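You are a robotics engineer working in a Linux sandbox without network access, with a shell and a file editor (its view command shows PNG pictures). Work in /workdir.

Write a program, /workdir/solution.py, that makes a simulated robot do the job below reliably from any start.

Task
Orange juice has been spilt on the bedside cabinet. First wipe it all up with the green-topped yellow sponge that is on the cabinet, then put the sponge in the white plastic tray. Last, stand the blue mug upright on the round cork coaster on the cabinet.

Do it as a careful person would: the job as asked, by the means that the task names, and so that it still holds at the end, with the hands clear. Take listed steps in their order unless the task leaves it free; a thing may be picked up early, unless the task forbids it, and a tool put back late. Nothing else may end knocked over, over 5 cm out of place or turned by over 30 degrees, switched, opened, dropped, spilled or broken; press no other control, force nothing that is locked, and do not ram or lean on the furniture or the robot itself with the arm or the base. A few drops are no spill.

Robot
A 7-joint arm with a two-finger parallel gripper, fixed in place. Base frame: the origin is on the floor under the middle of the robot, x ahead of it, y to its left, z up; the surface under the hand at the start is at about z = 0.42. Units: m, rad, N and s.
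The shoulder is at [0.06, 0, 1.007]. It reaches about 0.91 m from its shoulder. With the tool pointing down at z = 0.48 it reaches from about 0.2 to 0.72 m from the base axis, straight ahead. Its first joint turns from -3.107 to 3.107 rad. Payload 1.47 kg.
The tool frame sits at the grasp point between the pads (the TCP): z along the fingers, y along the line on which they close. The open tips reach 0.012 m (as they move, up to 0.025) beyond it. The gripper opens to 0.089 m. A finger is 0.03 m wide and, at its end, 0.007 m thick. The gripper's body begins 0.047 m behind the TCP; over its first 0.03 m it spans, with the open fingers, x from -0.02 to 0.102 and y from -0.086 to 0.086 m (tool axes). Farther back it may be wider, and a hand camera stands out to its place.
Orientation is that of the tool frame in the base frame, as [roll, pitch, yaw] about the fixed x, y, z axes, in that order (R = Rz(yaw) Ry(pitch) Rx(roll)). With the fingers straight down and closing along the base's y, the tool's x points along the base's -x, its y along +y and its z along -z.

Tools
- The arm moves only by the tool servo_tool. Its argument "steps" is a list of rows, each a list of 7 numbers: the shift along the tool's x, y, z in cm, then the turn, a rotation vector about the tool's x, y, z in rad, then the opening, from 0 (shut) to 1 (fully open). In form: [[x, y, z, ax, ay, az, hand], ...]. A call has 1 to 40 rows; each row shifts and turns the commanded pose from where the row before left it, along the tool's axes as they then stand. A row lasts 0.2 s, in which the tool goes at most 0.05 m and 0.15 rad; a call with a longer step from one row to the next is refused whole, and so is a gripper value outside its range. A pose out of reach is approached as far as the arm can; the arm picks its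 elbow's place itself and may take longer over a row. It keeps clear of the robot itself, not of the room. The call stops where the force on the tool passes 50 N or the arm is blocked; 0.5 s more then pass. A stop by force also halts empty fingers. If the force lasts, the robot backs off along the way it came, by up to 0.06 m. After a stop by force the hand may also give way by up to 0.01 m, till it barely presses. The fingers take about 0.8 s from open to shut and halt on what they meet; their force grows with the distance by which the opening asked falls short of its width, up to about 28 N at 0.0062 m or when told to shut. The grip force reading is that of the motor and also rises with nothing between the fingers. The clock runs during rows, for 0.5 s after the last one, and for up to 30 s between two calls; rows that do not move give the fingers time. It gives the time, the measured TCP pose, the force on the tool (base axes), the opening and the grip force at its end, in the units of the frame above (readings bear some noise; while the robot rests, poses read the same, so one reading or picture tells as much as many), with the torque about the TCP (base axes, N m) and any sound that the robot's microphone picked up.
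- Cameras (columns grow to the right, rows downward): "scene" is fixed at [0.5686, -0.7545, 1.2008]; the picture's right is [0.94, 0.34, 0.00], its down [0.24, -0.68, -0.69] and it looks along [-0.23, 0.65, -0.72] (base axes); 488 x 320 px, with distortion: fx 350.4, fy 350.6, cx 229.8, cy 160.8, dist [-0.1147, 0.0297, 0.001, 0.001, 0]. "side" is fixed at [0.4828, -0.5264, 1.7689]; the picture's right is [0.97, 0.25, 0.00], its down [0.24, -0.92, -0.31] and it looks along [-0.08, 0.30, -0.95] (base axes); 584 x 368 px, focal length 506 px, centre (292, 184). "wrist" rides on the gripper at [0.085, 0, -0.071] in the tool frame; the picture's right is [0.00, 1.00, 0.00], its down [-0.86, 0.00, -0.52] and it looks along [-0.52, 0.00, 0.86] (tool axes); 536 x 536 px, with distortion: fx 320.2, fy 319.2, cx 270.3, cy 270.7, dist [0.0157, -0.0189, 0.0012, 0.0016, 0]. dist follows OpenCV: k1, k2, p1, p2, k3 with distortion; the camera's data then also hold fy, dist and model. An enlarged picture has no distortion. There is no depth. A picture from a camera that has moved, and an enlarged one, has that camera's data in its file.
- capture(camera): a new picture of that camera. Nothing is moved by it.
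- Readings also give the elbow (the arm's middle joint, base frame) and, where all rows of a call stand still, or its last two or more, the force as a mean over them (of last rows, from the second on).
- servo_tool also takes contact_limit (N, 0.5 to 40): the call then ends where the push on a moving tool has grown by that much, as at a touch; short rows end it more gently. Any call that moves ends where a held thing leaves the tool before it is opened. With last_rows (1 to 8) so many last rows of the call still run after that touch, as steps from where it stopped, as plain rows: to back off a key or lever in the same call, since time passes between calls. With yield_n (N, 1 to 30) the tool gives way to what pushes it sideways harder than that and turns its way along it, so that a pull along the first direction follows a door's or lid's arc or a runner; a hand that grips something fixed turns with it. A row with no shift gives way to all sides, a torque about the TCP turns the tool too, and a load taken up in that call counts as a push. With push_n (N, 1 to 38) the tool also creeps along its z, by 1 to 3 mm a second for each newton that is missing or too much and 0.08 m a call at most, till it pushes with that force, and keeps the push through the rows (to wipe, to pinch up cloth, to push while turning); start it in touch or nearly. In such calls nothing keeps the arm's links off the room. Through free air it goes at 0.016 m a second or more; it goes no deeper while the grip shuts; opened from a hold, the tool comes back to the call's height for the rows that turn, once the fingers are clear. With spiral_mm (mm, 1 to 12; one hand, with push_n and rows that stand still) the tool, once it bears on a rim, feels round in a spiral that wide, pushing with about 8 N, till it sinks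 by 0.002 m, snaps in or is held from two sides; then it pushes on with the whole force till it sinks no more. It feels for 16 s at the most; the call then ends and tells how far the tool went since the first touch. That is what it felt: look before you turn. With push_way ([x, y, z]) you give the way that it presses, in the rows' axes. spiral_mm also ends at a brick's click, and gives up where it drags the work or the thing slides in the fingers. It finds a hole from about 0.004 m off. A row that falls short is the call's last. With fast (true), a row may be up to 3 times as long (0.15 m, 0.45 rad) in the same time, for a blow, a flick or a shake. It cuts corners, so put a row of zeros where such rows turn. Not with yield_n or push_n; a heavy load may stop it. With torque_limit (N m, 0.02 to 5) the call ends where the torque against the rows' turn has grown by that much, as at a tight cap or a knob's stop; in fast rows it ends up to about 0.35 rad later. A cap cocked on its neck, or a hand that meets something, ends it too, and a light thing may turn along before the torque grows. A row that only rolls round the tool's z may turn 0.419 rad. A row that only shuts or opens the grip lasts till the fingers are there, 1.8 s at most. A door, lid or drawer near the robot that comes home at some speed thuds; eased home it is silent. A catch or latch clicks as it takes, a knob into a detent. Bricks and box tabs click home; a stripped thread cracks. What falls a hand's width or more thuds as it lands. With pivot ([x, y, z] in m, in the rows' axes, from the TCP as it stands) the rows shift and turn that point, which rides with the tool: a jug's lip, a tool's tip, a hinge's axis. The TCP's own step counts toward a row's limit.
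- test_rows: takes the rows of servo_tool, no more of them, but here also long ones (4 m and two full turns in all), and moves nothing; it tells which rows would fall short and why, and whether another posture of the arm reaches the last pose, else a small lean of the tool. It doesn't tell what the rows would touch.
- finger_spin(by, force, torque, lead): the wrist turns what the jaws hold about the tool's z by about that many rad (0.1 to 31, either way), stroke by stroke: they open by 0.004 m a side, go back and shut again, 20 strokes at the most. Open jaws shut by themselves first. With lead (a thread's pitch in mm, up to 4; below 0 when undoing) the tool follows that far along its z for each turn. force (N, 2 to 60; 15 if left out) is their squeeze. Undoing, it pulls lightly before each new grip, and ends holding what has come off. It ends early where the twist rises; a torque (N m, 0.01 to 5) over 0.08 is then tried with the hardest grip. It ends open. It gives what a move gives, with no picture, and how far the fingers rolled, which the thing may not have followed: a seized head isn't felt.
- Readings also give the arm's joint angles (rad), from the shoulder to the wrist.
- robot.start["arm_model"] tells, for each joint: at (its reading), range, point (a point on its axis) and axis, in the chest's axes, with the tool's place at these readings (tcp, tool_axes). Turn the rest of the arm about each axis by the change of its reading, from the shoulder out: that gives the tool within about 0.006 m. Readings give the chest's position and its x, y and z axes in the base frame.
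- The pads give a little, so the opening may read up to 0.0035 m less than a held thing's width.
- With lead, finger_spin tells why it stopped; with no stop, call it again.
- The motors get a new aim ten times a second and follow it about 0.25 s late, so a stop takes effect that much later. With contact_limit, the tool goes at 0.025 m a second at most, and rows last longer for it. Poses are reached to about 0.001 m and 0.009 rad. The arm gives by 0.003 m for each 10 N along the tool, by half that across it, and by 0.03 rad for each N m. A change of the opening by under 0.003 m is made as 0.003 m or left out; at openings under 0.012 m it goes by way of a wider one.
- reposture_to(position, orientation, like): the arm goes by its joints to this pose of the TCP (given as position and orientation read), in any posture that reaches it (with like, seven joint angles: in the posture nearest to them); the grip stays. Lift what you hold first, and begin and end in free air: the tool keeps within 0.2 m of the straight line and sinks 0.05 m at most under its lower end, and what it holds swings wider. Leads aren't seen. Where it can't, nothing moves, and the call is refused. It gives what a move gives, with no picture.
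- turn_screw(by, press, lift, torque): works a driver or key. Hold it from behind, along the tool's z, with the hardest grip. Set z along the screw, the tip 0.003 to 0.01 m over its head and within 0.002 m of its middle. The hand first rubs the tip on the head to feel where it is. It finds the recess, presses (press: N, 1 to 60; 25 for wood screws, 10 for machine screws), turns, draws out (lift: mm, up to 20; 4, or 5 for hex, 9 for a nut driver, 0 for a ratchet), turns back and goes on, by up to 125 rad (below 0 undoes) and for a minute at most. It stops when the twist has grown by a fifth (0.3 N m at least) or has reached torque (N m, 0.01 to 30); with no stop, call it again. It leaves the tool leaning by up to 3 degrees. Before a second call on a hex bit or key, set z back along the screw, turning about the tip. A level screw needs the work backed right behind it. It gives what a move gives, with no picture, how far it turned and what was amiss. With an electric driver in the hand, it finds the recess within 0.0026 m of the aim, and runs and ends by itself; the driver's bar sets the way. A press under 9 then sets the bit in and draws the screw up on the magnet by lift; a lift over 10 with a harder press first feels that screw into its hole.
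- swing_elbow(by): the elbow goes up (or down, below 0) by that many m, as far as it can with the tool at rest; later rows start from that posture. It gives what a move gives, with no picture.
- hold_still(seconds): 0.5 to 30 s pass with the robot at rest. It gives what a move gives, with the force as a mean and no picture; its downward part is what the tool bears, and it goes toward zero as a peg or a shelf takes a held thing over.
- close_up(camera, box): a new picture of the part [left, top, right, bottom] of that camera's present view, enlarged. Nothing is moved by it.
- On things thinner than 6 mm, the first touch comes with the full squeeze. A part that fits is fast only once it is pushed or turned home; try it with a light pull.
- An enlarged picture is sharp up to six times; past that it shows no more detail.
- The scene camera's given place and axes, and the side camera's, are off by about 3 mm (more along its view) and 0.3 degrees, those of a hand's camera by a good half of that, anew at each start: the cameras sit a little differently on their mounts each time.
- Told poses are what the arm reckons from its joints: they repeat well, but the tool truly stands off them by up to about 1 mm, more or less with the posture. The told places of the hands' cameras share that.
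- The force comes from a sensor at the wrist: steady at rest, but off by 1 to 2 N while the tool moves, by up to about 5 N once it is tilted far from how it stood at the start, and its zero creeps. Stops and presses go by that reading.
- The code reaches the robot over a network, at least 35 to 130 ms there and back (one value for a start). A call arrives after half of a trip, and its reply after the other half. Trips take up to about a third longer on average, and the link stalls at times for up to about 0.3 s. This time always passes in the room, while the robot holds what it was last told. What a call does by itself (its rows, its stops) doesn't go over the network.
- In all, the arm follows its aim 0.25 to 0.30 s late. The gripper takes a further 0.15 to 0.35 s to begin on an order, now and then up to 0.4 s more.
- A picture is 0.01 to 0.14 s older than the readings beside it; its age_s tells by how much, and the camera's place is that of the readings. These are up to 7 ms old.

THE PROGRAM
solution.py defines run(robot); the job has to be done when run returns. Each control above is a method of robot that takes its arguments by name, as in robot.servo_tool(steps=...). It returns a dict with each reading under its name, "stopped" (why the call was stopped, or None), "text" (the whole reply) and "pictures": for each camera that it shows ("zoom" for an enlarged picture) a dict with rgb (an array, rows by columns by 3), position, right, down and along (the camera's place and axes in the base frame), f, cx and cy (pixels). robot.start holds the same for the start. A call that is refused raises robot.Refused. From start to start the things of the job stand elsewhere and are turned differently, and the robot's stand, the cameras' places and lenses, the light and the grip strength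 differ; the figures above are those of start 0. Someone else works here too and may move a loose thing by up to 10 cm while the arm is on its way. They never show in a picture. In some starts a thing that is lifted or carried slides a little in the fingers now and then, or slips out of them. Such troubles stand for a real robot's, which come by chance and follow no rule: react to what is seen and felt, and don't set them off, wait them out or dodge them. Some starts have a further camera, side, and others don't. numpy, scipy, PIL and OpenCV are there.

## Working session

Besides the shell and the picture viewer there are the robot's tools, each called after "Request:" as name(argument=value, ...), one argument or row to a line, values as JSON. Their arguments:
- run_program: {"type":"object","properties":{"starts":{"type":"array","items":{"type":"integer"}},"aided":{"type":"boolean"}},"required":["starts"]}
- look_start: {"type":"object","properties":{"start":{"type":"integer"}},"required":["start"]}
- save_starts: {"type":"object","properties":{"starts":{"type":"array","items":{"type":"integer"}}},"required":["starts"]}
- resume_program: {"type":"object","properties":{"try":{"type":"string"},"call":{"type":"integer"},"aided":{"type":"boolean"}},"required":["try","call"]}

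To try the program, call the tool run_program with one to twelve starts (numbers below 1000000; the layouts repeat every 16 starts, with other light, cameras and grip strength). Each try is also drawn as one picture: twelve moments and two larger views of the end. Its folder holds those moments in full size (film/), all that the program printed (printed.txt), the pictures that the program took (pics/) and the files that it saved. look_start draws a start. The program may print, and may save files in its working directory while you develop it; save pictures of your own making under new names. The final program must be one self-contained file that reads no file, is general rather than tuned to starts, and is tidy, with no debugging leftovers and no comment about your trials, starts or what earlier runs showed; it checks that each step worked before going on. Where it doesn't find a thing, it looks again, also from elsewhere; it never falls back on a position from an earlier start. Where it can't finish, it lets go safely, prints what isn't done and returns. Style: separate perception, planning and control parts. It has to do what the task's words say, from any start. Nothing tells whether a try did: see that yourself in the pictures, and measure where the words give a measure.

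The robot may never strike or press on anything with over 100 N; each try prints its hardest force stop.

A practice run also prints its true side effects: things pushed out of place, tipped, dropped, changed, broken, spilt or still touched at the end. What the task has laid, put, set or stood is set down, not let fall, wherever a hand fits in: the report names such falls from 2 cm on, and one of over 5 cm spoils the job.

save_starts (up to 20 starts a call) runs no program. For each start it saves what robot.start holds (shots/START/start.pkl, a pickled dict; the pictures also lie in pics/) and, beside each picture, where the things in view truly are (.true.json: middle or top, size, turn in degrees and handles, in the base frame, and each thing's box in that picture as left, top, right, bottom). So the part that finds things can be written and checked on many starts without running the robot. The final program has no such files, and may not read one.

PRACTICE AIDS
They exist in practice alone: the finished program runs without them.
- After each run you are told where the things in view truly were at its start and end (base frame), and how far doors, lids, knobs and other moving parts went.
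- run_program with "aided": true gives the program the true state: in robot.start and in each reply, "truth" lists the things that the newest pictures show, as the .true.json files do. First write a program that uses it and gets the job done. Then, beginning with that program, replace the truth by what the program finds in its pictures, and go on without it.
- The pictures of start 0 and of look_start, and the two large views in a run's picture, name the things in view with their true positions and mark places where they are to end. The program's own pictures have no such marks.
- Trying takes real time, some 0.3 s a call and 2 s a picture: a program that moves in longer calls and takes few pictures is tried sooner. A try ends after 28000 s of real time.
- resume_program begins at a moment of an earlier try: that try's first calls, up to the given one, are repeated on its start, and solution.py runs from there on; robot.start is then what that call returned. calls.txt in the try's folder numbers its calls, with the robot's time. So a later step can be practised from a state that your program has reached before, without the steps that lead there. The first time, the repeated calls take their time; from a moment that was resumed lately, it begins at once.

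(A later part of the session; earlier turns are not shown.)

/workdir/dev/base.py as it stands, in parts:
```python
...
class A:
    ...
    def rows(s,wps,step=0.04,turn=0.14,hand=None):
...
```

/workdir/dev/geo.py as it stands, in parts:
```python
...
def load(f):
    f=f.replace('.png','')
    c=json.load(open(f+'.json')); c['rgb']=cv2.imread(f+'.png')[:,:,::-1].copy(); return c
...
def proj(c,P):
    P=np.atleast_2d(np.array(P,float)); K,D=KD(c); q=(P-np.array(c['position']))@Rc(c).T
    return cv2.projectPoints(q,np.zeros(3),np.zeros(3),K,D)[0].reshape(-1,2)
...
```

```bash
cd /workdir; cat >> dev/geo.py <<'E'
import pickle, glob, os
def things(s):
    T={}
    for f in glob.glob(f'shots/{s}/pics/000_*.true.json'):
        for t in json.load(open(f))['things']:
            if 'centre' in t or t['name'] not in T: T[t['name']]=t
    co=T['coaster']; tr=T['white plastic tray']; m=T['mug']; sp=T['sponge']
    h=np.radians(m['yaw']); c=np.array(sp['corners'])[:,:2]
    e=max([c[1]-c[0],c[2]-c[1]],key=np.linalg.norm)
    return dict(coaster=np.array(co.get('centre',co.get('top'))[:2]),tray=np.array(tr['centre'][:2]),yaw=np.radians(tr['yaw']+90),
      mug=np.array(m['centre'][:2])-0.019*np.array([np.cos(h),np.sin(h)]),handle=h,sponge=np.array(sp['centre'][:2]),syaw=np.arctan2(e[1],e[0]))
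def start(s): return pickle.load(open(f'shots/{s}/start.pkl','rb'))
SH=sorted(int(x) for x in os.listdir('shots'))
E
cat > dev/t.py <<'E'
import sys; sys.path.insert(0,'dev')
from geo import *
np.set_printoptions(precision=2,suppress=True,linewidth=200)
acc={}
for s in SH:
    T=things(s); d=start(s); a=T['yaw']; u=np.array([np.cos(a),np.sin(a)]); v=np.array([-u[1],u[0]])
    cab=lambda x,y:T['tray']+(x-0.5)*u+(y+0.09)*v
    if s<16 or s in (19,35): 
        inv=lambda p:np.array([(p-T['tray'])@u+0.5,(p-T['tray'])@v-0.09])
        print(s,list(d['pictures']),'mug',inv(T['mug']).round(3).tolist(),round(np.degrees(T['handle']-a)),'co',inv(T['coaster']).round(3).tolist(),'sp',inv(T['sponge']).round(3).tolist(),round(np.degrees(T['syaw']-a)))
    for cam,c in d['pictures'].items():
        pts=dict(sponge=[*T['sponge'],.452],coaster=[*T['coaster'],.426],juice=[*cab(.40,.18),.42],table=[*cab(.46,.27),.42],table2=[*cab(.42,.10),.42],rim=[*cab(.5,0.031),.48],sofa=[*cab(.22,-.4),.66])
        for k,P in pts.items():
            x,y=proj(c,P)[0].round().astype(int)
            if 2<x<c['rgb'].shape[1]-3 and 2<y<(c['rgb'].shape[0]-3 if cam!='wrist' else 300) and (np.array(P)-c['position'])@c['along']>0.3*np.linalg.norm(np.array(P)-c['position']):
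                r=1 if k!='rim' else 0
                m=c['rgb'][y-r:y+r+1,x-r:x+r+1].reshape(-1,3).mean(0)+4
                acc.setdefault((k,cam),[]).append([np.log(m[0]/m[1]),np.log(m[1]/m[2]),m[0],m[1]])
for k in sorted(acc):
    A=np.array(acc[k]); print(k,len(A),*[n+str(np.percentile(A[:,i],[0,10,50,90,100])) for i,n in enumerate([' r/g',' g/b',' R'])])
E
python3 dev/t.py
```

```text
0 ['scene', 'wrist', 'side'] mug [0.379, -0.409] 13 co [0.635, 0.146] sp [0.53, 0.1] 90
1 ['scene', 'wrist', 'side'] mug [0.37, -0.379] -90 co [0.645, 0.239] sp [0.53, 0.1] 90
2 ['scene', 'wrist', 'side'] mug [0.37, -0.379] -90 co [0.629, 0.163] sp [0.53, 0.1] 90
3 ['scene', 'wrist', 'side'] mug [0.399, -0.389] -100 co [0.567, 0.236] sp [0.53, 0.1] 90
4 ['scene', 'wrist', 'side'] mug [0.37, -0.379] -90 co [0.645, 0.232] sp [0.498, 0.1] 174
5 ['scene', 'wrist', 'side'] mug [0.358, -0.38] -9 co [0.537, 0.221] sp [0.53, 0.1] 90
6 ['scene', 'wrist', 'side'] mug [0.37, -0.379] -90 co [0.588, 0.242] sp [0.543, 0.102] -169
7 ['scene', 'wrist', 'side'] mug [0.38, -0.403] -164 co [0.541, 0.218] sp [0.53, 0.1] 90
8 ['scene', 'wrist', 'side'] mug [0.415, -0.412] 167 co [0.562, 0.236] sp [0.581, 0.119] -160
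9 ['scene', 'wrist', 'side'] mug [0.37, -0.379] -90 co [0.645, 0.11] sp [0.53, 0.1] 90
10 ['scene', 'wrist', 'side'] mug [0.34, -0.424] -1 co [0.559, 0.209] sp [0.578, 0.099] 174
11 ['scene', 'wrist', 'side'] mug [0.433, -0.381] -85 co [0.643, 0.194] sp [0.53, 0.1] 90
12 ['scene', 'wrist', 'side'] mug [0.374, -0.412] 176 co [0.63, 0.195] sp [0.505, 0.148] 89
13 ['scene', 'wrist', 'side'] mug [0.377, -0.417] 102 co [0.636, 0.226] sp [0.586, 0.103] -174
14 ['scene', 'wrist', 'side'] mug [0.37, -0.379] -90 co [0.532, 0.234] sp [0.53, 0.1] 90
15 ['scene', 'wrist', 'side'] mug [0.378, -0.402] 17 co [0.525, 0.206] sp [0.517, 0.093] 177
19 ['scene', 'wrist', 'side'] mug [0.399, -0.389] -100 co [0.567, 0.236] sp [0.53, 0.1] 90
35 ['scene', 'wrist', 'side'] mug [0.399, -0.389] -100 co [0.567, 0.236] sp [0.53, 0.1] 90
('coaster', 'scene') 36  r/g[0.18 0.19 0.22 0.25 0.37]  g/b[0.33 0.36 0.4  0.46 0.55]  R[ 73.22 103.17 133.39 152.11 166.33]
('coaster', 'side') 36  r/g[0.13 0.17 0.22 0.26 0.35]  g/b[0.33 0.36 0.4  0.46 0.65]  R[ 48.22 102.78 125.94 145.67 165.78]
('coaster', 'wrist') 16  r/g[0.15 0.17 0.22 0.31 0.34]  g/b[0.29 0.32 0.39 0.51 0.65]  R[ 69.44  95.44 133.56 157.89 188.22]
('juice', 'scene') 36  r/g[0.26 0.27 0.3  0.34 0.35]  g/b[0.45 0.46 0.54 0.62 0.67]  R[120.   125.89 148.5  179.22 196.67]
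('juice', 'side') 36  r/g[0.14 0.18 0.26 0.3  0.37]  g/b[0.2  0.35 0.44 0.51 0.76]  R[104.67 127.83 145.72 169.22 189.11]
('juice', 'wrist') 22  r/g[0.1  0.23 0.29 0.35 0.37]  g/b[0.1  0.35 0.51 0.63 0.78]  R[112.11 129.82 145.11 183.91 195.89]
('rim', 'scene') 36  r/g[-0.22 -0.07 -0.02  0.11  0.53]  g/b[-0.07 -0.03  0.01  0.05  0.15]  R[ 44.   99.  166.5 213.  229. ]
('rim', 'side') 36  r/g[-0.13 -0.07 -0.04 -0.    0.03]  g/b[-0.04 -0.03  0.    0.02  0.1 ]  R[ 17.  118.5 183.5 230.  251. ]
('rim', 'wrist') 26  r/g[-0.1  -0.07 -0.04 -0.01  0.02]  g/b[-0.04 -0.03  0.    0.03  0.06]  R[ 95.  149.5 182.5 220.5 237. ]
('sofa', 'scene') 36  r/g[-0.18 -0.15 -0.09 -0.03 -0.01]  g/b[-0.08  0.    0.27  0.47  0.57]  R[ 25.33  38.22  67.28  86.28 106.33]
('sofa', 'side') 36  r/g[-0.2  -0.14 -0.09 -0.04  0.01]  g/b[0.04 0.11 0.3  0.43 0.45]  R[ 42.67  45.94  56.17  89.28 157.78]
('sofa', 'wrist') 3  r/g[-0.19 -0.18 -0.13 -0.1  -0.09]  g/b[0.33 0.35 0.44 0.44 0.44]  R[24.44 26.84 36.44 49.78 53.11]
('sponge', 'scene') 36  r/g[-0.79 -0.75 -0.64 -0.44 -0.35]  g/b[0.25 0.3  0.43 0.51 0.55]  R[25.78 30.33 42.28 65.89 79.44]
('sponge', 'side') 36  r/g[-0.95 -0.79 -0.75 -0.71 -0.65]  g/b[0.37 0.45 0.5  0.55 0.57]  R[22.44 27.78 33.72 42.56 46.89]
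('sponge', 'wrist') 25  r/g[-0.77 -0.73 -0.67 -0.61 -0.58]  g/b[0.33 0.39 0.46 0.51 0.56]  R[23.78 29.51 43.89 50.47 55.44]
('table', 'scene') 34  r/g[-0.02  0.04  0.06  0.09  0.13]  g/b[0.01 0.1  0.16 0.19 0.33]  R[ 40.22  81.4  106.5  128.91 150.33]
('table', 'side') 36  r/g[-0.05 -0.    0.03  0.07  0.13]  g/b[0.02 0.05 0.11 0.15 0.26]  R[ 35.11  92.   110.33 133.44 154.11]
('table', 'wrist') 20  r/g[0.02 0.04 0.07 0.09 0.13]  g/b[0.08 0.1  0.14 0.21 0.34]  R[ 29.56  80.72 106.33 121.22 146.56]
('table2', 'scene') 36  r/g[-0.02 -0.    0.06  0.09  0.1 ]  g/b[0.01 0.04 0.16 0.19 0.21]  R[ 80.44  87.89 113.39 152.06 228.44]
('table2', 'side') 36  r/g[-0.11 -0.02  0.03  0.06  0.09]  g/b[-0.11  0.03  0.09  0.15  0.18]  R[ 71.67  93.17 124.06 157.17 204.  ]
('table2', 'wrist') 29  r/g[-0.    0.02  0.06  0.1   0.12]  g/b[0.05 0.07 0.14 0.2  0.3 ]  R[ 50.67  96.24 115.56 139.02 158.  ]
```

```bash
cd /workdir; mkdir -p src; cat > src/a_head.py <<'E'
"""Wipe up the juice with the sponge, put the sponge in the tray, stand the mug on the coaster.

The file has five parts: models, perception, planning, control and the job itself.
Lengths are in m, angles in rad.  Places are given in the cabinet's frame: the origin lies
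under the middle of its top, x points to the wall, y along the wall to the bed, z up from the floor.
"""
import math
from dataclasses import dataclass, replace

import cv2
import numpy as np
from scipy import ndimage
from scipy.spatial.transform import Rotation

# ======================================================================================
# Models: the sizes of things, frames and poses
# ======================================================================================

TOP_Z = 0.42
CABINET_SIZE = (0.39, 0.74)
TRAY_SIZE, TRAY_HEIGHT = (0.303, 0.255), 0.06
SPONGE_SIZE = (0.09, 0.06, 0.032)
COASTER_RADIUS, COASTER_HEIGHT = 0.05, 0.006
MUG_RADIUS, MUG_HEIGHT = 0.039, 0.095
FULL_OPENING = 0.0887


class Failure(Exception):
    """A step of the job could not be done."""


def wrap(angle):
    return (angle + math.pi) % (2 * math.pi) - math.pi


def unit(angle):
    return np.array([math.cos(angle), math.sin(angle)])


def about_z(angle):
    c, s = math.cos(angle), math.sin(angle)
    return np.array([[c, -s, 0.0], [s, c, 0.0], [0.0, 0.0, 1.0]])


@dataclass(frozen=True)
class Place:
    """Where a thing is and how it is turned, seen from above; it also serves as a frame."""
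    x: float = 0.0
    y: float = 0.0
    yaw: float = 0.0

    @property
    def xy(self):
        return np.array([self.x, self.y])

    def outward(self, points):
        """Points of this frame, in the frame around it."""
        return np.asarray(points, float) @ about_z(self.yaw).T + (self.x, self.y, 0.0)

    def inward(self, points):
        """Points of the frame around it, in this frame."""
        return (np.asarray(points, float) - (self.x, self.y, 0.0)) @ about_z(self.yaw)

    def compose(self, other):
        x, y, _ = self.outward((other.x, other.y, 0.0))
        return Place(x, y, self.yaw + other.yaw)

    def distance(self, other):
        return math.hypot(self.x - other.x, self.y - other.y)


@dataclass(frozen=True)
class Pose:
    """A pose of the tool with its fingers closing level.

    heading is where the camera's side of the hand points.  With lean 0 the fingers point
    straight down; with lean above 0 the wrist tilts away from the camera's side.
    """
    x: float
    y: float
    z: float
    heading: float
    lean: float = 0.0

    @property
    def position(self):
        return np.array([self.x, self.y, self.z])

    @property
    def rotation(self):
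        c, s = math.cos(self.lean), math.sin(self.lean)
        return about_z(self.heading) @ np.array([[c, 0.0, s], [0.0, -1.0, 0.0], [s, 0.0, -c]])

    def at(self, z):
        return replace(self, z=z)

    def shifted(self, dx=0.0, dy=0.0, dz=0.0):
        return replace(self, x=self.x + dx, y=self.y + dy, z=self.z + dz)

    def outward(self, points):
        """Points of the tool's frame, in the cabinet's frame."""
        return np.asarray(points, float) @ self.rotation.T + self.position


E
cat > src/b_percept.py <<'E'
# ======================================================================================
# Perception: from pictures to places
# ======================================================================================

class View:
    """One picture with its camera, referred to a frame that is given in the base frame."""

    def __init__(self, picture, frame):
        self.rgb = np.asarray(picture["rgb"], np.float32)
        self.origin = frame.inward(picture["position"])
        axes = np.array([picture["right"], picture["down"], picture["along"]], float)
        self.axes = axes @ about_z(frame.yaw)
        self.focal = np.array([picture["f"], picture.get("fy", picture["f"])], float)
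        self.centre = np.array([picture["cx"], picture["cy"]], float)
        self.dist = np.array(picture.get("dist", np.zeros(5)), float)
        self.clear = np.ones(self.rgb.shape[:2], np.uint8)

    def project(self, points):
        """The pixels of points; those far outside the field of view land outside the picture."""
        local = (np.asarray(points, float) - self.origin) @ self.axes.T
        depth = np.maximum(local[..., 2], 1e-3)
        x, y = local[..., 0] / depth, local[..., 1] / depth
        r2 = np.minimum(x * x + y * y, 1.6)
        k1, k2, p1, p2, k3 = self.dist
        radial = 1 + r2 * (k1 + r2 * (k2 + r2 * k3))
        x, y = np.clip(x, -3, 3), np.clip(y, -3, 3)
        bent = np.stack([x * radial + 2 * p1 * x * y + p2 * (r2 + 2 * x * x),
                         y * radial + 2 * p2 * x * y + p1 * (r2 + 2 * y * y)], -1)
        return bent * self.focal + self.centre

    def outline(self, points):
        """The mask of the pixels that the convex hull of the points covers."""
        mask = np.zeros(self.clear.shape, np.uint8)
        hull = cv2.convexHull(np.round(self.project(points) * 8).astype(np.int32))
        return cv2.fillConvexPoly(mask, hull, 1, shift=3) > 0

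    def hide(self, points):
        self.clear[self.outline(points)] = 0

    def sample(self, points):
        """The colours at a 2-D array of points, and which of the points are in sight."""
        pixels = self.project(points).astype(np.float32)
        rgb = cv2.remap(self.rgb, pixels, None, cv2.INTER_LINEAR, borderMode=cv2.BORDER_REPLICATE)
        return rgb, cv2.remap(self.clear, pixels, None, cv2.INTER_NEAREST) > 0


class Map:
    """A view redrawn from straight above, true to scale at height z; rows run along x."""

    def __init__(self, view, z, size, cell, middle=Place()):
        self.cell, self.middle = cell, middle
        self.half = np.round(np.array(size) / 2 / cell).astype(int)
        x, y = np.meshgrid(*[np.arange(-n, n + 1) * cell for n in self.half], indexing="ij")
        self.points = middle.outward(np.stack([x, y, np.full_like(x, z)], -1))
        self.rgb, self.seen = view.sample(self.points)

    def place(self, row, column, yaw=0.0):
        x, y = (np.array([row, column]) - self.half) * self.cell
        return self.middle.compose(Place(x, y, yaw))

    def smooth(self, layer, sigma):
        return cv2.GaussianBlur(layer.astype(np.float32), (0, 0), sigma / self.cell)


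def hues(rgb):
    """log(red / green) and log(green / blue): colour without brightness."""
    level = np.log(rgb + 4.0)
    return level[..., 0] - level[..., 1], level[..., 1] - level[..., 2]


def is_green(rgb):
    red, yellow = hues(rgb)
    return (red < -0.25) & (yellow > 0.1)


def is_blue(rgb):
    red, yellow = hues(rgb)
    return (yellow < -0.3) & (red + yellow < -0.55)


def blobs(mask, least=1):
    """The connected parts of a mask that have at least so many cells, largest first."""
    count, labels, stats, _ = cv2.connectedComponentsWithStats(mask.astype(np.uint8))
    order = sorted(range(1, count), key=lambda i: -stats[i, cv2.CC_STAT_AREA])
    return [labels == i for i in order if stats[i, cv2.CC_STAT_AREA] >= least]


def peak(layer):
    return np.unravel_index(np.argmax(layer), layer.shape)


def fit_rectangle(views, z, size, guess, reach, turns, cell, bright):
    """The place near guess where a level rectangle best fits straight edges, and its score (0 to 1).

    With bright, only edges that are brighter on the inner side count.
    """
    best = (guess, 0.0)
    half = np.round(np.array(size) / 2 / cell).astype(int)
    steps = int(round(reach / cell))
    for turn in turns:
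        score = 0.0
        for view in views:
            top = Map(view, z, np.array(size) + 2 * reach + 8 * cell, cell, replace(guess, yaw=guess.yaw + turn))
            level = top.smooth(np.log(top.rgb.min(-1) + 8.0), 0.7 * cell)
            usable = ndimage.binary_erosion(top.seen, iterations=2)
            for axis in (0, 1):
                step = (np.roll(level, -1, axis) - np.roll(level, 1, axis)) * usable
                step = ndimage.uniform_filter1d(step, int(0.04 / cell) | 1, axis=1 - axis)
                for side in (-1, 1):
                    edge = np.tanh(np.maximum(-side * step, 0) / 0.3 if bright else np.abs(step) / 0.15)
                    edge = ndimage.uniform_filter1d(edge, 2 * half[1 - axis] + 1, axis=1 - axis)
                    row, column = top.half + side * half * np.eye(2, dtype=int)[axis]
                    score = score + edge[row - steps:row + steps + 1, column - steps:column + steps + 1]
        score /= 4 * len(views)
        index = peak(score)
        if score[index] > best[1]:
            best = (top.place(*(top.half + index - steps)), float(score[index]))
    return best


def find_tray(views, guess=None):
    """The tray's place by its white rim, near guess or anywhere within the arm's reach."""
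    z = TOP_Z + TRAY_HEIGHT
    if guess is None:
        guess, _ = fit_rectangle(views, z, TRAY_SIZE, Place(0.4, 0.0), 0.55, np.radians(range(-90, 90, 5)), 0.007, True)
    else:
        guess, _ = fit_rectangle(views, z, TRAY_SIZE, guess, 0.12, np.radians(range(-30, 31, 5)), 0.005, True)
    tray, score = fit_rectangle(views, z, TRAY_SIZE, guess, 0.02, np.radians(range(-4, 5)), 0.003, True)
    return tray, score


def find_cabinet(views, tray):
    """The cabinet's place by the edges of its top; the tray stands about square in its middle."""
    facing = tray.yaw if unit(tray.yaw) @ tray.xy > 0 else wrap(tray.yaw + math.pi)
    guess = replace(tray, yaw=facing)
    return fit_rectangle(views, TOP_Z, CABINET_SIZE, guess, 0.1, np.radians(range(-10, 11)), 0.004, False)


E
cat > dev/build.sh <<'E'
cd /workdir; cat src/[a-e]_*.py > dev/core.py; cat dev/core.py "$@" > solution.py
E
sh dev/build.sh; cat > dev/t.py <<'E'
import sys,time; sys.path.insert(0,'dev')
from geo import *; from core import *
for s in SH:
    T=things(s); d=start(s); t0=time.time(); out=[]
    tt=Place(*T['tray'],T['yaw']); ct=tt.compose(Place(-0.005,0.01))
    for cams in (['scene'],['scene','wrist'],['scene','wrist','side']):
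        vs=[View(d['pictures'][c],Place()) for c in cams]
        tr,sc=find_tray(vs); cb,s2=find_cabinet(vs,tr)
        out.append('tray %4.0f %3.0f %.2f cab %s %3.0f %.2f'%(tr.distance(tt)*1000,np.degrees(wrap(2*(tr.yaw-tt.yaw))/2),sc,(ct.inward([cb.x,cb.y,0])[:2]*1000).round(),np.degrees(wrap(cb.yaw-ct.yaw)),s2))
    print(s,' | '.join(out),'%.1f'%(time.time()-t0))
E
python3 dev/t.py
```

```text
0 tray    6   0 0.85 cab [-5.  8.]   1 0.83 | tray    7   0 0.64 cab [-1. -3.]   0 0.60 | tray    7   0 0.72 cab [-1. -3.]   0 0.66 2.5
1 tray    6   0 0.94 cab [10. -3.]   0 0.88 | tray    4   0 0.88 cab [ 3. -3.]  -1 0.66 | tray    2   0 0.82 cab [ 2. -4.]   0 0.69 2.4
2 tray    9   0 0.88 cab [7. 7.]   1 0.84 | tray    6   0 0.86 cab [4. 8.]   1 0.63 | tray    6   0 0.69 cab [0. 8.]   0 0.65 2.5
3 tray    8   0 0.86 cab [-2. -9.]   0 0.91 | tray    5   0 0.78 cab [-2. -2.]   0 0.74 | tray    4   0 0.71 cab [-2. -1.]   0 0.79 2.5
4 tray    4   0 0.92 cab [ 11. -23.]   2 0.67 | tray    3   0 0.69 cab [ 10. -14.]   4 0.44 | tray    4   0 0.70 cab [-2.  1.]   0 0.52 2.5
5 tray    4   0 0.70 cab [ 5. -4.]   0 0.73 | tray    4   0 0.58 cab [ 4. -3.]   0 0.56 | tray    4   0 0.59 cab [ 2. -3.]   0 0.63 2.5
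6 tray    9   0 0.89 cab [64. -4.]  -1 0.64 | tray    4   1 0.70 cab [61. -3.]  -1 0.55 | tray    4   1 0.69 cab [ 1. -2.]   1 0.56 1.8
7 tray   10   0 0.91 cab [3. 8.]   0 0.77 | tray    4   0 0.81 cab [3. 5.]   0 0.61 | tray    4   0 0.72 cab [3. 5.]   0 0.64 1.9
8 tray   10   0 0.85 cab [-8. -6.]   0 0.85 | tray    4  -1 0.48 cab [-6. -1.]   1 0.60 | tray    2   0 0.61 cab [-1. -3.]   0 0.66 2.6
9 tray    5   0 0.87 cab [-2. -2.]   0 0.84 | tray    3   1 0.46 cab [-2. -3.]   0 0.57 | tray    1   1 0.60 cab [ 1. -3.]   0 0.66 2.4
10 tray    1   0 0.90 cab [  0. -15.]   0 0.80 | tray    1   0 0.58 cab [ 0. -6.]   0 0.59 | tray    1   0 0.69 cab [ 0. -6.]   0 0.68 2.4
11 tray   10   1 0.94 cab [17. -7.]   4 0.60 | tray    3   0 0.69 cab [16. -6.]   4 0.44 | tray    2   0 0.62 cab [ 7. -2.]   1 0.54 2.4
12 tray    5   0 0.79 cab [ 0. -7.]   0 0.65 | tray    5   0 0.80 cab [ 0. -7.]   0 0.51 | tray    2   0 0.81 cab [-1. -7.]   0 0.63 2.3
13 tray   12   0 0.87 cab [  0. -14.]   0 0.82 | tray   14   0 0.58 cab [  4. -12.]   1 0.57 | tray    1   0 0.60 cab [  4. -11.]   1 0.63 2.5
14 tray   10   0 0.86 cab [11.  5.]   0 0.85 | tray    2   1 0.60 cab [11.  6.]   0 0.54 | tray    5   1 0.60 cab [-0.  1.]   1 0.55 2.5
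15 tray    9   0 0.96 cab [73.  8.]   2 0.73 | tray    6   0 0.68 cab [0. 1.]   0 0.49 | tray    5   0 0.62 cab [0. 1.]   0 0.56 2.5
16 tray    2   0 0.92 cab [  3. -11.]   1 0.71 | tray    2   0 0.74 cab [ 3. -7.]   1 0.53 | tray    2   0 0.78 cab [ 3. -7.]   1 0.63 2.5
17 tray    5   0 0.92 cab [-4. -4.]   1 0.76 | tray    5   0 0.87 cab [ 0. -4.]   0 0.66 | tray    2   0 0.80 cab [-1. -6.]   0 0.68 2.5
18 tray    8   1 0.69 cab [ 98. -21.]   4 0.55 | tray    6   0 0.66 cab [8. 4.]   1 0.42 | tray    6   0 0.62 cab [0. 4.]   0 0.50 2.4
19 tray    6   0 0.92 cab [-1. -6.]   0 0.88 | tray    6   0 0.67 cab [-1. -6.]   0 0.60 | tray    6   0 0.75 cab [-1. -2.]   0 0.68 2.4
20 tray    4   0 0.86 cab [ 1. -6.]   0 0.81 | tray    5   0 0.67 cab [ 0. -6.]   0 0.60 | tray    3  -1 0.59 cab [ 4. -3.]   0 0.63 2.3
21 tray    8   1 0.97 cab [58.  6.]   1 0.74 | tray    5   0 0.67 cab [57.  5.]   0 0.55 | tray    4   0 0.72 cab [2. 5.]   1 0.63 2.3
22 tray   10   0 0.92 cab [4. 0.]   0 0.73 | tray    1   0 0.77 cab [4. 1.]   0 0.59 | tray    1   0 0.73 cab [ 0. -7.]   0 0.65 2.2
23 tray    8   0 0.79 cab [-5. 12.]   0 0.82 | tray    6   0 0.77 cab [-4.  1.]   0 0.65 | tray    6   0 0.75 cab [0. 1.]   0 0.66 1.8
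24 tray    2   0 0.87 cab [  7. -14.]  -1 0.72 | tray    1  -1 0.76 cab [ 6. -6.]   0 0.52 | tray    2   0 0.80 cab [ 3. -7.]   0 0.62 2.4
25 tray    0   0 0.74 cab [ 52. -51.]  -1 0.63 | tray    7   1 0.57 cab [ 2. 48.]   0 0.46 | tray    6   0 0.66 cab [1. 4.]   0 0.59 2.4
26 tray    7   0 0.87 cab [8. 4.]   0 0.88 | tray    6   0 0.55 cab [7. 4.]   1 0.63 | tray    4   0 0.63 cab [8. 1.]   1 0.67 2.4
27 tray    7   0 0.81 cab [1. 8.]   1 0.85 | tray    6   1 0.61 cab [-0.  8.]   1 0.65 | tray    6   0 0.69 cab [4. 0.]   0 0.70 2.3
28 tray   10   0 0.88 cab [10. 11.]   0 0.85 | tray    6   0 0.66 cab [3. 4.]   0 0.63 | tray    1   0 0.68 cab [2. 2.]   0 0.62 2.3
29 tray    8   0 0.85 cab [7. 8.]   0 0.78 | tray    4   0 0.69 cab [8. 9.]   0 0.54 | tray    4   1 0.66 cab [3. 1.]   0 0.58 2.3
30 tray    8   0 0.72 cab [ 4. -3.]  -1 0.71 | tray    4   0 0.67 cab [ 4. -3.]   0 0.57 | tray    2   0 0.70 cab [ 3. -3.]   0 0.61 2.3
31 tray    9   0 0.86 cab [-7. -7.]   1 0.84 | tray   11   0 0.48 cab [-3. -5.]   1 0.60 | tray    1   0 0.52 cab [-0. -3.]   1 0.64 2.3
35 tray    6   0 0.95 cab [ 3. -3.]   2 0.79 | tray    6  -1 0.80 cab [-5. -6.]  -1 0.64 | tray    0   0 0.70 cab [ 5. -2.]   1 0.68 2.3
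47 tray    4   0 0.92 cab [1. 5.]   1 0.83 | tray    2   0 0.78 cab [55. -8.]  -1 0.56 | tray    3   0 0.69 cab [-5.  4.]   0 0.60 2.2
51 tray    3   0 0.87 cab [-2. -6.]   0 0.77 | tray    3   0 0.74 cab [-2. -6.]   0 0.55 | tray    3   0 0.78 cab [-2. -2.]   0 0.61 2.4
67 tray    3   0 0.94 cab [ 1. -3.]   0 0.76 | tray    3   0 0.60 cab [ 1. -3.]   0 0.53 | tray    3   0 0.68 cab [ 1. -3.]   0 0.62 2.3
```

```bash
cd /workdir; cat > dev/survey.py <<'E'

class Arm0:
    def __init__(self, robot):
        self.robot, self.state, self.frame = robot, robot.start, Place()
        self.opening = FULL_OPENING
    def rot(self): return about_z(-self.frame.yaw) @ Rotation.from_euler("xyz", self.state["orientation"]).as_matrix()
    def azimuth(self, pose):
        x, y, _ = self.frame.outward(pose.position); return math.atan2(y, x-0.06) - self.frame.yaw
    @property
    def pose(self):
        R = self.rot(); h = math.atan2(R[0,1], -R[1,1])
        p = Pose(*self.frame.inward(self.state["position"]), h, math.asin(R[:2,2] @ unit(h)))
        j = self.state["joint angles"]; near = self.azimuth(p) - j[4] - j[6]
        return replace(p, heading=near + wrap(h - near))
    def go(self, *goals):
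        last = self.pose; p, R = last.position, self.rot(); rows = []
        for g in goals:
            a = self.azimuth(g); g = replace(g, heading=a + wrap(g.heading - a))
            A = np.array([last.x,last.y,last.z,last.heading,last.lean]); B = np.array([g.x,g.y,g.z,g.heading,g.lean])
            n = max(1, math.ceil(np.linalg.norm((B-A)[:3])/0.04), math.ceil(np.linalg.norm((B-A)[3:])/0.135))
            for t in np.arange(1, n+1)/n:
                q = Pose(*(A+(B-A)*t))
                rows.append([*(R.T@(q.position-p)*100), *Rotation.from_matrix(R.T@q.rotation).as_rotvec(), 1.0]); p, R = q.position, q.rotation
            last = g
        rows += [[0,0,0,0,0,0,1.0]]*2
        for i in range(0, len(rows), 40):
            self.state = self.robot.servo_tool(steps=[[float(v) for v in r] for r in rows[i:i+40]])
            if self.state['stopped']: print('STOP', self.state['stopped'])
        LOG.append(self.state['joint angles'])
LOG=[]
def run(robot):
    import pickle
    arm = Arm0(robot)
    views = [View(p, Place()) for p in robot.start["pictures"].values()]
    tray, _ = find_tray(views)
    arm.frame = replace(tray, yaw=tray.yaw if unit(tray.yaw) @ tray.xy > 0 else wrap(tray.yaw + math.pi))
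    m = [t for t in robot.start['truth'] if t['name']=='mug'][0]
    mx, my, _ = arm.frame.inward(m['centre'])
    out = {}
    def cap(k): r = robot.capture(camera='wrist'); out[k] = (r['pictures']['wrist'], r['truth'], {a:b for a,b in arm.state.items() if a not in('truth','pictures')})
    p = arm.pose
    arm.go(replace(p, x=min(p.x,0.0), z=0.78), Pose(0, 0.26, 0.80, math.pi/2)); cap('s1')
    arm.go(Pose(-0.02, 0.26, 0.66, math.pi)); cap('s2')
    arm.go(Pose(0, 0.0, 0.72, 0), Pose(mx, my, 0.72, 0)); cap('m1')
    arm.go(Pose(mx+0.02, my, 0.60, 0.0, -0.25)); cap('m2')
    pickle.dump(out, open('survey.pkl','wb'))
    print(np.round(LOG,1).tolist())
E
sh dev/build.sh dev/survey.py
```

```text
(no output)
```

Request:
run_program(
  starts=[3,5,9,10,12,13],
  aided=true,
)

```text
start 3: the program ran to its end; ended at 17 s after 8 calls; force stops 0; side effects: sponge was laid on the spill, not wiped over it; picture: runs/009_start3/film.png
truly, at the start (base frame, m): sponge middle [0.41, 0.552, 0.436]; white plastic tray middle [0.523, 0.396, 0.45], turned -45.0 degrees; mug middle [0.674, 0.097, 0.467], turned -55.0 degrees; coaster top [0.34, 0.674, 0.426], turned 102.0 degrees
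truly, at the end (base frame, m): sponge middle [0.41, 0.552, 0.436]; white plastic tray middle [0.523, 0.396, 0.45], turned -45.0 degrees; mug middle [0.674, 0.097, 0.467], turned -55.0 degrees; coaster top [0.34, 0.674, 0.426], turned 102.0 degrees; hash key middle [0.758, 0.195, 0.45], slid to -0.0 (shut 0.0, open 0.002); zero key middle [0.745, 0.208, 0.45], slid to -0.0 (shut 0.0, open 0.002); redial key middle [0.776, 0.184, 0.45], slid to -0.0 (shut 0.0, open 0.002); nine key middle [0.769, 0.207, 0.451], slid to -0.0 (shut 0.0, open 0.002); eight key middle [0.756, 0.219, 0.451], slid to -0.0 (shut 0.0, open 0.002); mute key middle [0.789, 0.198, 0.452], slid to -0.0 (shut 0.0, open 0.002); six key middle [0.78, 0.218, 0.453], slid to -0.0 (shut 0.0, open 0.002); five key middle [0.767, 0.231, 0.453], slid to -0.0 (shut 0.0, open 0.002); four key middle [0.754, 0.243, 0.453], slid to -0.0 (shut 0.0, open 0.002); coiled handset cord middle [0.644, 0.224, 0.43]; flash key middle [0.803, 0.213, 0.455], slid to -0.0 (shut 0.0, open 0.002); three key middle [0.791, 0.23, 0.455], slid to -0.0 (shut 0.0, open 0.002)
truly, parts that move: room light switch turns from -7 (shut) to 7 (open) degrees: 7 at the start, 7 to 7 on the way, 7 at the end; sofa light switch turns from -7 (shut) to 7 (open) degrees: 7 at the start, 7 to 7 on the way, 7 at the end; bed light switch turns from -7 (shut) to 7 (open) degrees: 7 at the start, 7 to 7 on the way, 7 at the end; reading light switch turns from -7 (shut) to 7 (open) degrees: -7 at the start, -7 to -7 on the way, -7 at the end; fan switch turns from -7 (shut) to 7 (open) degrees: -7 at the start, -7 to -7 on the way, -7 at the end; hash key slides from 0 (shut) to 2 (open) mm: -0 at the start, -0 to -0 on the way, -0 at the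 end; zero key slides from 0 (shut) to 2 (open) mm: -0 at the start, -0 to -0 on the way, -0 at the end; redial key slides from 0 (shut) to 2 (open) mm: -0 at the start, -0 to -0 on the way, -0 at the end
[[1.2, 0.8, -0.1, 1.4, 0.1, 1.0, -1.3], [1.0, 1.0, 0.2, 1.5, -0.2, 0.7, -2.7], [0.5, 0.9, -0.5, 1.5, 0.5, 0.8, -0.9], [0.4, 1.4, -0.5, 0.8, 0.4, 1.1, -0.7]]

start 5: the program ran to its end; ended at 18 s after 8 calls; force stops 0; side effects: sponge was laid on the spill, not wiped over it; picture: runs/009_start5/film.png
truly, at the start (base frame, m): sponge middle [0.43, 0.1, 0.436]; white plastic tray middle [0.4, -0.09, 0.45], turned -90.0 degrees; mug middle [0.277, -0.383, 0.467], turned -9.0 degrees; coaster top [0.437, 0.221, 0.426], turned -86.0 degrees; room light switch middle [0.587, 0.0, 0.553], turned to 7.0 degrees (shut -7.0, open 7.0); sofa light switch middle [0.587, -0.026, 0.553], turned to 7.0 degrees (shut -7.0, open 7.0); bed light switch middle [0.587, -0.051, 0.553], turned to 7.0 degrees (shut -7.0, open 7.0); reading light switch middle [0.587, -0.077, 0.553], turned to -7.0 degrees (shut -7.0, open 7.0); fan switch middle [0.587, -0.102, 0.553], turned to -7.0 degrees (shut -7.0, open 7.0); coaster middle [0.437, 0.221, 0.423], turned -86.0 degrees; telephone line plug middle [0.586, -0.134, 0.523], turned -90.0 degrees; checked cloth middle [0.406, -0.096, 0.429], its own corners [[0.318, 0.008, 0.427], [0.309, -0.011, 0.429], [0.361, 0.008, 0.426], [0.353, 0.014, 0.432]], 26% lying open; telephone line cord middle [0.555, -0.217, 0.435]
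truly, at the end (base frame, m): sponge middle [0.43, 0.1, 0.436]; white plastic tray middle [0.4, -0.09, 0.45], turned -90.0 degrees; mug middle [0.277, -0.383, 0.467], turned -9.0 degrees; coaster top [0.437, 0.221, 0.426], turned -86.0 degrees; coiled handset cord middle [0.364, -0.297, 0.43]; telephone handset middle [0.488, -0.313, 0.466], turned -88.0 degrees; telephone middle [0.492, -0.356, 0.443], turned -88.0 degrees; telephone line cord middle [0.555, -0.217, 0.435]; checked cloth middle [0.406, -0.096, 0.429], its own corners [[0.318, 0.008, 0.427], [0.309, -0.011, 0.429], [0.361, 0.008, 0.426], [0.353, 0.014, 0.432]], 26% lying open; fan switch middle [0.587, -0.102, 0.553], turned to -7.0 degrees (shut -7.0, open 7.0); reading light switch middle [0.587, -0.077, 0.553], turned to -7.0 degrees (shut -7.0, open 7.0); bed light switch middle [0.587, -0.051, 0.553], turned to 7.0 degrees (shut -7.0, open 7.0)
truly, parts that move: room light switch turns from -7 (shut) to 7 (open) degrees: 7 at the start, 7 to 7 on the way, 7 at the end; sofa light switch turns from -7 (shut) to 7 (open) degrees: 7 at the start, 7 to 7 on the way, 7 at the end; bed light switch turns from -7 (shut) to 7 (open) degrees: 7 at the start, 7 to 7 on the way, 7 at the end; reading light switch turns from -7 (shut) to 7 (open) degrees: -7 at the start, -7 to -7 on the way, -7 at the end; fan switch turns from -7 (shut) to 7 (open) degrees: -7 at the start, -7 to -7 on the way, -7 at the end; zero key slides from 0 (shut) to 2 (open) mm: -0 at the start, -0 to -0 on the way, -0 at the end; star key slides from 0 (shut) to 2 (open) mm: -0 at the start, -0 to -0 on the way, -0 at the end; hash key slides from 0 (shut) to 2 (open) mm: -0 at the start, -0 to -0 on the way, -0 at the end
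[[-0.7, 0.1, 1.2, 2.6, -0.1, 0.6, -1.0], [-0.4, 0.7, 0.7, 2.5, -1.3, 0.4, -1.7], [-1.4, 0.4, 0.3, 2.3, -0.3, 0.4, -0.9], [-1.0, 0.8, 0.0, 2.0, -0.5, 0.5, -0.5]]

start 9: the program ran to its end; ended at 18 s after 8 calls; force stops 0; side effects: sponge was laid on the spill, not wiped over it; picture: runs/009_start9/film.png
truly, at the start (base frame, m): sponge middle [0.43, 0.1, 0.436]; white plastic tray middle [0.4, -0.09, 0.45], turned -90.0 degrees; mug middle [0.27, -0.398, 0.467], turned -90.0 degrees; coaster top [0.545, 0.11, 0.426], turned -1.0 degrees; coaster middle [0.545, 0.11, 0.423], turned -1.0 degrees; room light switch middle [0.587, 0.0, 0.553], turned to 7.0 degrees (shut -7.0, open 7.0); sofa light switch middle [0.587, -0.026, 0.553], turned to 7.0 degrees (shut -7.0, open 7.0); bed light switch middle [0.587, -0.051, 0.553], turned to 7.0 degrees (shut -7.0, open 7.0)
truly, at the end (base frame, m): sponge middle [0.43, 0.1, 0.436]; white plastic tray middle [0.4, -0.09, 0.45], turned -90.0 degrees; mug middle [0.27, -0.398, 0.467], turned -90.0 degrees; coaster top [0.545, 0.11, 0.426], turned -1.0 degrees; redial key middle [0.428, -0.419, 0.45], slid to -0.0 (shut 0.0, open 0.002); coiled handset cord middle [0.364, -0.297, 0.43]; mute key middle [0.448, -0.418, 0.452], slid to -0.0 (shut 0.0, open 0.002); flash key middle [0.468, -0.417, 0.455], slid to -0.0 (shut 0.0, open 0.002); telephone handset middle [0.488, -0.313, 0.466], turned -88.0 degrees; telephone middle [0.492, -0.356, 0.443], turned -88.0 degrees; telephone line cord middle [0.555, -0.217, 0.435]; checked cloth middle [0.406, -0.096, 0.429], its own corners [[0.318, 0.008, 0.427], [0.309, -0.011, 0.429], [0.361, 0.008, 0.426], [0.353, 0.014, 0.432]], 26%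 lying open; fan switch middle [0.587, -0.102, 0.553], turned to -7.0 degrees (shut -7.0, open 7.0); reading light switch middle [0.587, -0.077, 0.553], turned to -7.0 degrees (shut -7.0, open 7.0)
truly, parts that move: room light switch turns from -7 (shut) to 7 (open) degrees: 7 at the start, 7 to 7 on the way, 7 at the end; sofa light switch turns from -7 (shut) to 7 (open) degrees: 7 at the start, 7 to 7 on the way, 7 at the end; bed light switch turns from -7 (shut) to 7 (open) degrees: 7 at the start, 7 to 7 on the way, 7 at the end; reading light switch turns from -7 (shut) to 7 (open) degrees: -7 at the start, -7 to -7 on the way, -7 at the end; fan switch turns from -7 (shut) to 7 (open) degrees: -7 at the start, -7 to -7 on the way, -7 at the end; redial key slides from 0 (shut) to 2 (open) mm: -0 at the start, -0 to -0 on the way, -0 at the end; mute key slides from 0 (shut) to 2 (open) mm: -0 at the start, -0 to -0 on the way, -0 at the end; flash key slides from 0 (shut) to 2 (open) mm: -0 at the start, -0 to -0 on the way, -0 at the end
[[0.5, 0.0, -0.0, 2.6, 0.0, 0.5, -1.1], [0.4, 0.5, 0.1, 2.6, -0.3, 0.1, -2.4], [-0.5, 0.5, -0.6, 2.3, 0.6, 0.5, -1.6], [-0.4, 1.0, -0.5, 2.0, 0.6, 0.5, -1.3]]

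start 10: the program ran to its end; ended at 18 s after 8 calls; force stops 0; side effects: sponge was laid on the spill, not wiped over it; picture: runs/009_start10/film.png
truly, at the start (base frame, m): sponge middle [0.528, 0.099, 0.436]; white plastic tray middle [0.45, -0.09, 0.45], turned -90.0 degrees; mug middle [0.309, -0.424, 0.467], turned -1.0 degrees; coaster top [0.509, 0.209, 0.426], turned 0.0 degrees; coaster middle [0.509, 0.209, 0.423], turned 0.0 degrees
truly, at the end (base frame, m): sponge middle [0.528, 0.099, 0.436]; white plastic tray middle [0.45, -0.09, 0.45], turned -90.0 degrees; mug middle [0.309, -0.424, 0.467], turned -1.0 degrees; coaster top [0.509, 0.209, 0.426], turned 0.0 degrees; hash key middle [0.474, -0.399, 0.45], slid to -0.0 (shut 0.0, open 0.002); redial key middle [0.478, -0.419, 0.45], slid to -0.0 (shut 0.0, open 0.002); zero key middle [0.474, -0.381, 0.45], slid to -0.0 (shut 0.0, open 0.002); star key middle [0.473, -0.363, 0.45], slid to -0.0 (shut 0.0, open 0.002); nine key middle [0.49, -0.398, 0.451], slid to -0.0 (shut 0.0, open 0.002); eight key middle [0.489, -0.38, 0.451], slid to -0.0 (shut 0.0, open 0.002); mute key middle [0.498, -0.418, 0.452], slid to -0.0 (shut 0.0, open 0.002); seven key middle [0.489, -0.362, 0.451], slid to -0.0 (shut 0.0, open 0.002); coiled handset cord middle [0.414, -0.297, 0.43]; six key middle [0.506, -0.397, 0.453], slid to -0.0 (shut 0.0, open 0.002); five key middle [0.505, -0.38, 0.453], slid to -0.0 (shut 0.0, open 0.002); four key middle [0.504, -0.362, 0.453], slid to -0.0 (shut 0.0, open 0.002)
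truly, parts that move: room light switch turns from -7 (shut) to 7 (open) degrees: 7 at the start, 7 to 7 on the way, 7 at the end; sofa light switch turns from -7 (shut) to 7 (open) degrees: 7 at the start, 7 to 7 on the way, 7 at the end; bed light switch turns from -7 (shut) to 7 (open) degrees: 7 at the start, 7 to 7 on the way, 7 at the end; reading light switch turns from -7 (shut) to 7 (open) degrees: -7 at the start, -7 to -7 on the way, -7 at the end; fan switch turns from -7 (shut) to 7 (open) degrees: -7 at the start, -7 to -7 on the way, -7 at the end; hash key slides from 0 (shut) to 2 (open) mm: -0 at the start, -0 to -0 on the way, -0 at the end; redial key slides from 0 (shut) to 2 (open) mm: -0 at the start, -0 to -0 on the way, -0 at the end; zero key slides from 0 (shut) to 2 (open) mm: -0 at the start, -0 to -0 on the way, -0 at the end
[[0.6, 0.1, -0.2, 2.4, 0.1, 0.6, -1.2], [0.3, 0.5, 0.1, 2.4, -0.2, 0.2, -2.6], [-0.4, 0.7, -0.6, 2.1, 0.7, 0.6, -1.5], [-0.3, 1.1, -0.6, 1.8, 0.6, 0.6, -1.3]]

start 12: the program ran to its end; ended at 23 s after 8 calls; force stops 0; side effects: sponge was laid on the spill, not wiped over it; picture: runs/009_start12/film.png
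truly, at the start (base frame, m): sponge middle [0.505, 0.148, 0.436]; white plastic tray middle [0.5, -0.09, 0.45], turned -90.0 degrees; mug middle [0.355, -0.411, 0.467], turned 176.0 degrees; coaster top [0.63, 0.195, 0.426], turned 128.0 degrees; coiled handset cord middle [0.464, -0.297, 0.43]; star key middle [0.523, -0.363, 0.45], slid to -0.0 (shut 0.0, open 0.002); checked cloth middle [0.506, -0.096, 0.429], its own corners [[0.418, 0.008, 0.427], [0.409, -0.011, 0.429], [0.461, 0.008, 0.426], [0.453, 0.014, 0.432]], 26% lying open; seven key middle [0.539, -0.362, 0.451], slid to -0.0 (shut 0.0, open 0.002); zero key middle [0.524, -0.381, 0.45], slid to -0.0 (shut 0.0, open 0.002); telephone handset middle [0.588, -0.313, 0.466], turned -88.0 degrees; eight key middle [0.539, -0.38, 0.451], slid to -0.0 (shut 0.0, open 0.002); four key middle [0.554, -0.362, 0.453], slid to -0.0 (shut 0.0, open 0.002); hash key middle [0.524, -0.398, 0.45], slid to -0.0 (shut 0.0, open 0.002); five key middle [0.555, -0.38, 0.453], slid to -0.0 (shut 0.0, open 0.002); nine key middle [0.54, -0.398, 0.451], slid to -0.0 (shut 0.0, open 0.002); one key middle [0.57, -0.361, 0.455], slid to -0.0 (shut 0.0, open 0.002)
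truly, at the end (base frame, m): sponge middle [0.505, 0.148, 0.436]; white plastic tray middle [0.5, -0.09, 0.45], turned -90.0 degrees; mug middle [0.355, -0.411, 0.467], turned 176.0 degrees; coaster top [0.63, 0.195, 0.426], turned 128.0 degrees; coiled handset cord middle [0.464, -0.297, 0.43]; telephone handset middle [0.588, -0.313, 0.466], turned -88.0 degrees; telephone middle [0.592, -0.356, 0.443], turned -88.0 degrees; telephone line cord middle [0.655, -0.217, 0.435]; checked cloth middle [0.506, -0.096, 0.429], its own corners [[0.418, 0.008, 0.427], [0.409, -0.011, 0.429], [0.461, 0.008, 0.426], [0.453, 0.014, 0.432]], 26% lying open; fan switch middle [0.687, -0.102, 0.553], turned to -7.0 degrees (shut -7.0, open 7.0)
truly, parts that move: star key slides from 0 (shut) to 2 (open) mm: -0 at the start, -0 to -0 on the way, -0 at the end; seven key slides from 0 (shut) to 2 (open) mm: -0 at the start, -0 to -0 on the way, -0 at the end; zero key slides from 0 (shut) to 2 (open) mm: -0 at the start, -0 to -0 on the way, -0 at the end; eight key slides from 0 (shut) to 2 (open) mm: -0 at the start, -0 to -0 on the way, -0 at the end; four key slides from 0 (shut) to 2 (open) mm: -0 at the start, -0 to -0 on the way, -0 at the end; hash key slides from 0 (shut) to 2 (open) mm: -0 at the start, -0 to -0 on the way, -0 at the end; five key slides from 0 (shut) to 2 (open) mm: -0 at the start, -0 to -0 on the way, -0 at the end; nine key slides from 0 (shut) to 2 (open) mm: -0 at the start, -0 to -0 on the way, -0 at the end
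[[0.1, 0.3, 0.3, 2.2, -0.1, 0.6, -1.1], [-0.1, 0.7, 0.4, 2.2, -0.7, 0.4, -2.2], [-0.7, 0.6, -0.2, 2.1, 0.3, 0.5, -1.1], [-0.6, 1.0, -0.3, 1.7, 0.1, 0.6, -0.9]]

start 13: the program ran to its end; ended at 22 s after 8 calls; force stops 0; side effects: sponge was laid on the spill, not wiped over it; picture: runs/009_start13/film.png
truly, at the start (base frame, m): sponge middle [0.536, 0.103, 0.436]; white plastic tray middle [0.45, -0.09, 0.45], turned -90.0 degrees; mug middle [0.323, -0.398, 0.467], turned 102.0 degrees; coaster top [0.586, 0.226, 0.426], turned 180.0 degrees; fan switch middle [0.637, -0.102, 0.553], turned to -7.0 degrees (shut -7.0, open 7.0); reading light switch middle [0.637, -0.077, 0.553], turned to -7.0 degrees (shut -7.0, open 7.0); bed light switch middle [0.637, -0.051, 0.553], turned to 7.0 degrees (shut -7.0, open 7.0); sofa light switch middle [0.637, -0.026, 0.553], turned to 7.0 degrees (shut -7.0, open 7.0); room light switch middle [0.637, 0.0, 0.553], turned to 7.0 degrees (shut -7.0, open 7.0); telephone line plug middle [0.636, -0.134, 0.523], turned -90.0 degrees; checked cloth middle [0.456, -0.096, 0.429], its own corners [[0.368, 0.008, 0.427], [0.359, -0.011, 0.429], [0.411, 0.008, 0.426], [0.403, 0.014, 0.432]], 26% lying open; telephone handset middle [0.538, -0.313, 0.466], turned -88.0 degrees; telephone line cord middle [0.605, -0.217, 0.435]; coiled handset cord middle [0.414, -0.297, 0.43]; seven key middle [0.489, -0.362, 0.451], slid to -0.0 (shut 0.0, open 0.002); four key middle [0.504, -0.362, 0.453], slid to -0.0 (shut 0.0, open 0.002)
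truly, at the end (base frame, m): sponge middle [0.536, 0.103, 0.436]; white plastic tray middle [0.45, -0.09, 0.45], turned -90.0 degrees; mug middle [0.323, -0.398, 0.467], turned 102.0 degrees; coaster top [0.586, 0.226, 0.426], turned 180.0 degrees; hash key middle [0.474, -0.399, 0.45], slid to -0.0 (shut 0.0, open 0.002); zero key middle [0.474, -0.381, 0.45], slid to -0.0 (shut 0.0, open 0.002); star key middle [0.473, -0.363, 0.45], slid to -0.0 (shut 0.0, open 0.002); redial key middle [0.478, -0.419, 0.45], slid to -0.0 (shut 0.0, open 0.002); nine key middle [0.49, -0.398, 0.451], slid to -0.0 (shut 0.0, open 0.002); coiled handset cord middle [0.414, -0.297, 0.43]; eight key middle [0.489, -0.38, 0.451], slid to -0.0 (shut 0.0, open 0.002); seven key middle [0.489, -0.362, 0.451], slid to -0.0 (shut 0.0, open 0.002); mute key middle [0.498, -0.418, 0.452], slid to -0.0 (shut 0.0, open 0.002); six key middle [0.506, -0.397, 0.453], slid to -0.0 (shut 0.0, open 0.002); five key middle [0.505, -0.38, 0.453], slid to -0.0 (shut 0.0, open 0.002); four key middle [0.504, -0.362, 0.453], slid to -0.0 (shut 0.0, open 0.002)
truly, parts that move: fan switch turns from -7 (shut) to 7 (open) degrees: -7 at the start, -7 to -7 on the way, -7 at the end; reading light switch turns from -7 (shut) to 7 (open) degrees: -7 at the start, -7 to -7 on the way, -7 at the end; bed light switch turns from -7 (shut) to 7 (open) degrees: 7 at the start, 7 to 7 on the way, 7 at the end; sofa light switch turns from -7 (shut) to 7 (open) degrees: 7 at the start, 7 to 7 on the way, 7 at the end; room light switch turns from -7 (shut) to 7 (open) degrees: 7 at the start, 7 to 7 on the way, 7 at the end; seven key slides from 0 (shut) to 2 (open) mm: -0 at the start, -0 to -0 on the way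, -0 at the end; four key slides from 0 (shut) to 2 (open) mm: -0 at the start, -0 to -0 on the way, -0 at the end; hash key slides from 0 (shut) to 2 (open) mm: -0 at the start, -0 to -0 on the way, -0 at the end
[[0.8, 0.2, -0.4, 2.4, 0.1, 0.6, -1.2], [0.4, 0.5, 0.0, 2.4, -0.0, 0.2, -2.7], [-0.3, 0.6, -0.7, 2.2, 0.8, 0.6, -1.5], [-0.2, 1.1, -0.6, 1.9, 0.7, 0.6, -1.3]]
```

```bash
cd /workdir; cat > dev/t.py <<'E'
import sys,time; sys.path.insert(0,'dev')
from geo import *; from core import *
rows=[[],[],[],[]]
for s in (3,5,9,10,12,13):
    D=pickle.load(open(f'runs/009_start{s}/survey.pkl','rb')); T=things(s)
    ct=Place(*T['tray'],T['yaw']).compose(Place(-0.005,0.01))
    m=ct.inward([*T['mug'],0])
    for r,k in zip(rows,['s1','s2','m1','m2']):
        v=View(D[k][0],ct)
        top=Map(v,TOP_Z,(0.48,0.48),0.0015,Place(0,0.2)) if k[0]=='s' else Map(v,0.515,(0.16,0.16),0.0005,Place(m[0],m[1]))
        im=(255*(top.rgb*top.seen[...,None]/255.)**0.7).astype(np.uint8)[:,:,::-1].copy()
        if k[0]=='m':
            for a in range(0,360,20): cv2.circle(im,tuple(np.round(160+78*unit(np.radians(a))).astype(int).tolist()),1,(0,0,255),-1)
        r.append(im)
cv2.imwrite('dev/o.png',np.vstack([np.hstack(r) for r in rows]))
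E
python3 dev/t.py
```

```text
(no output)
```

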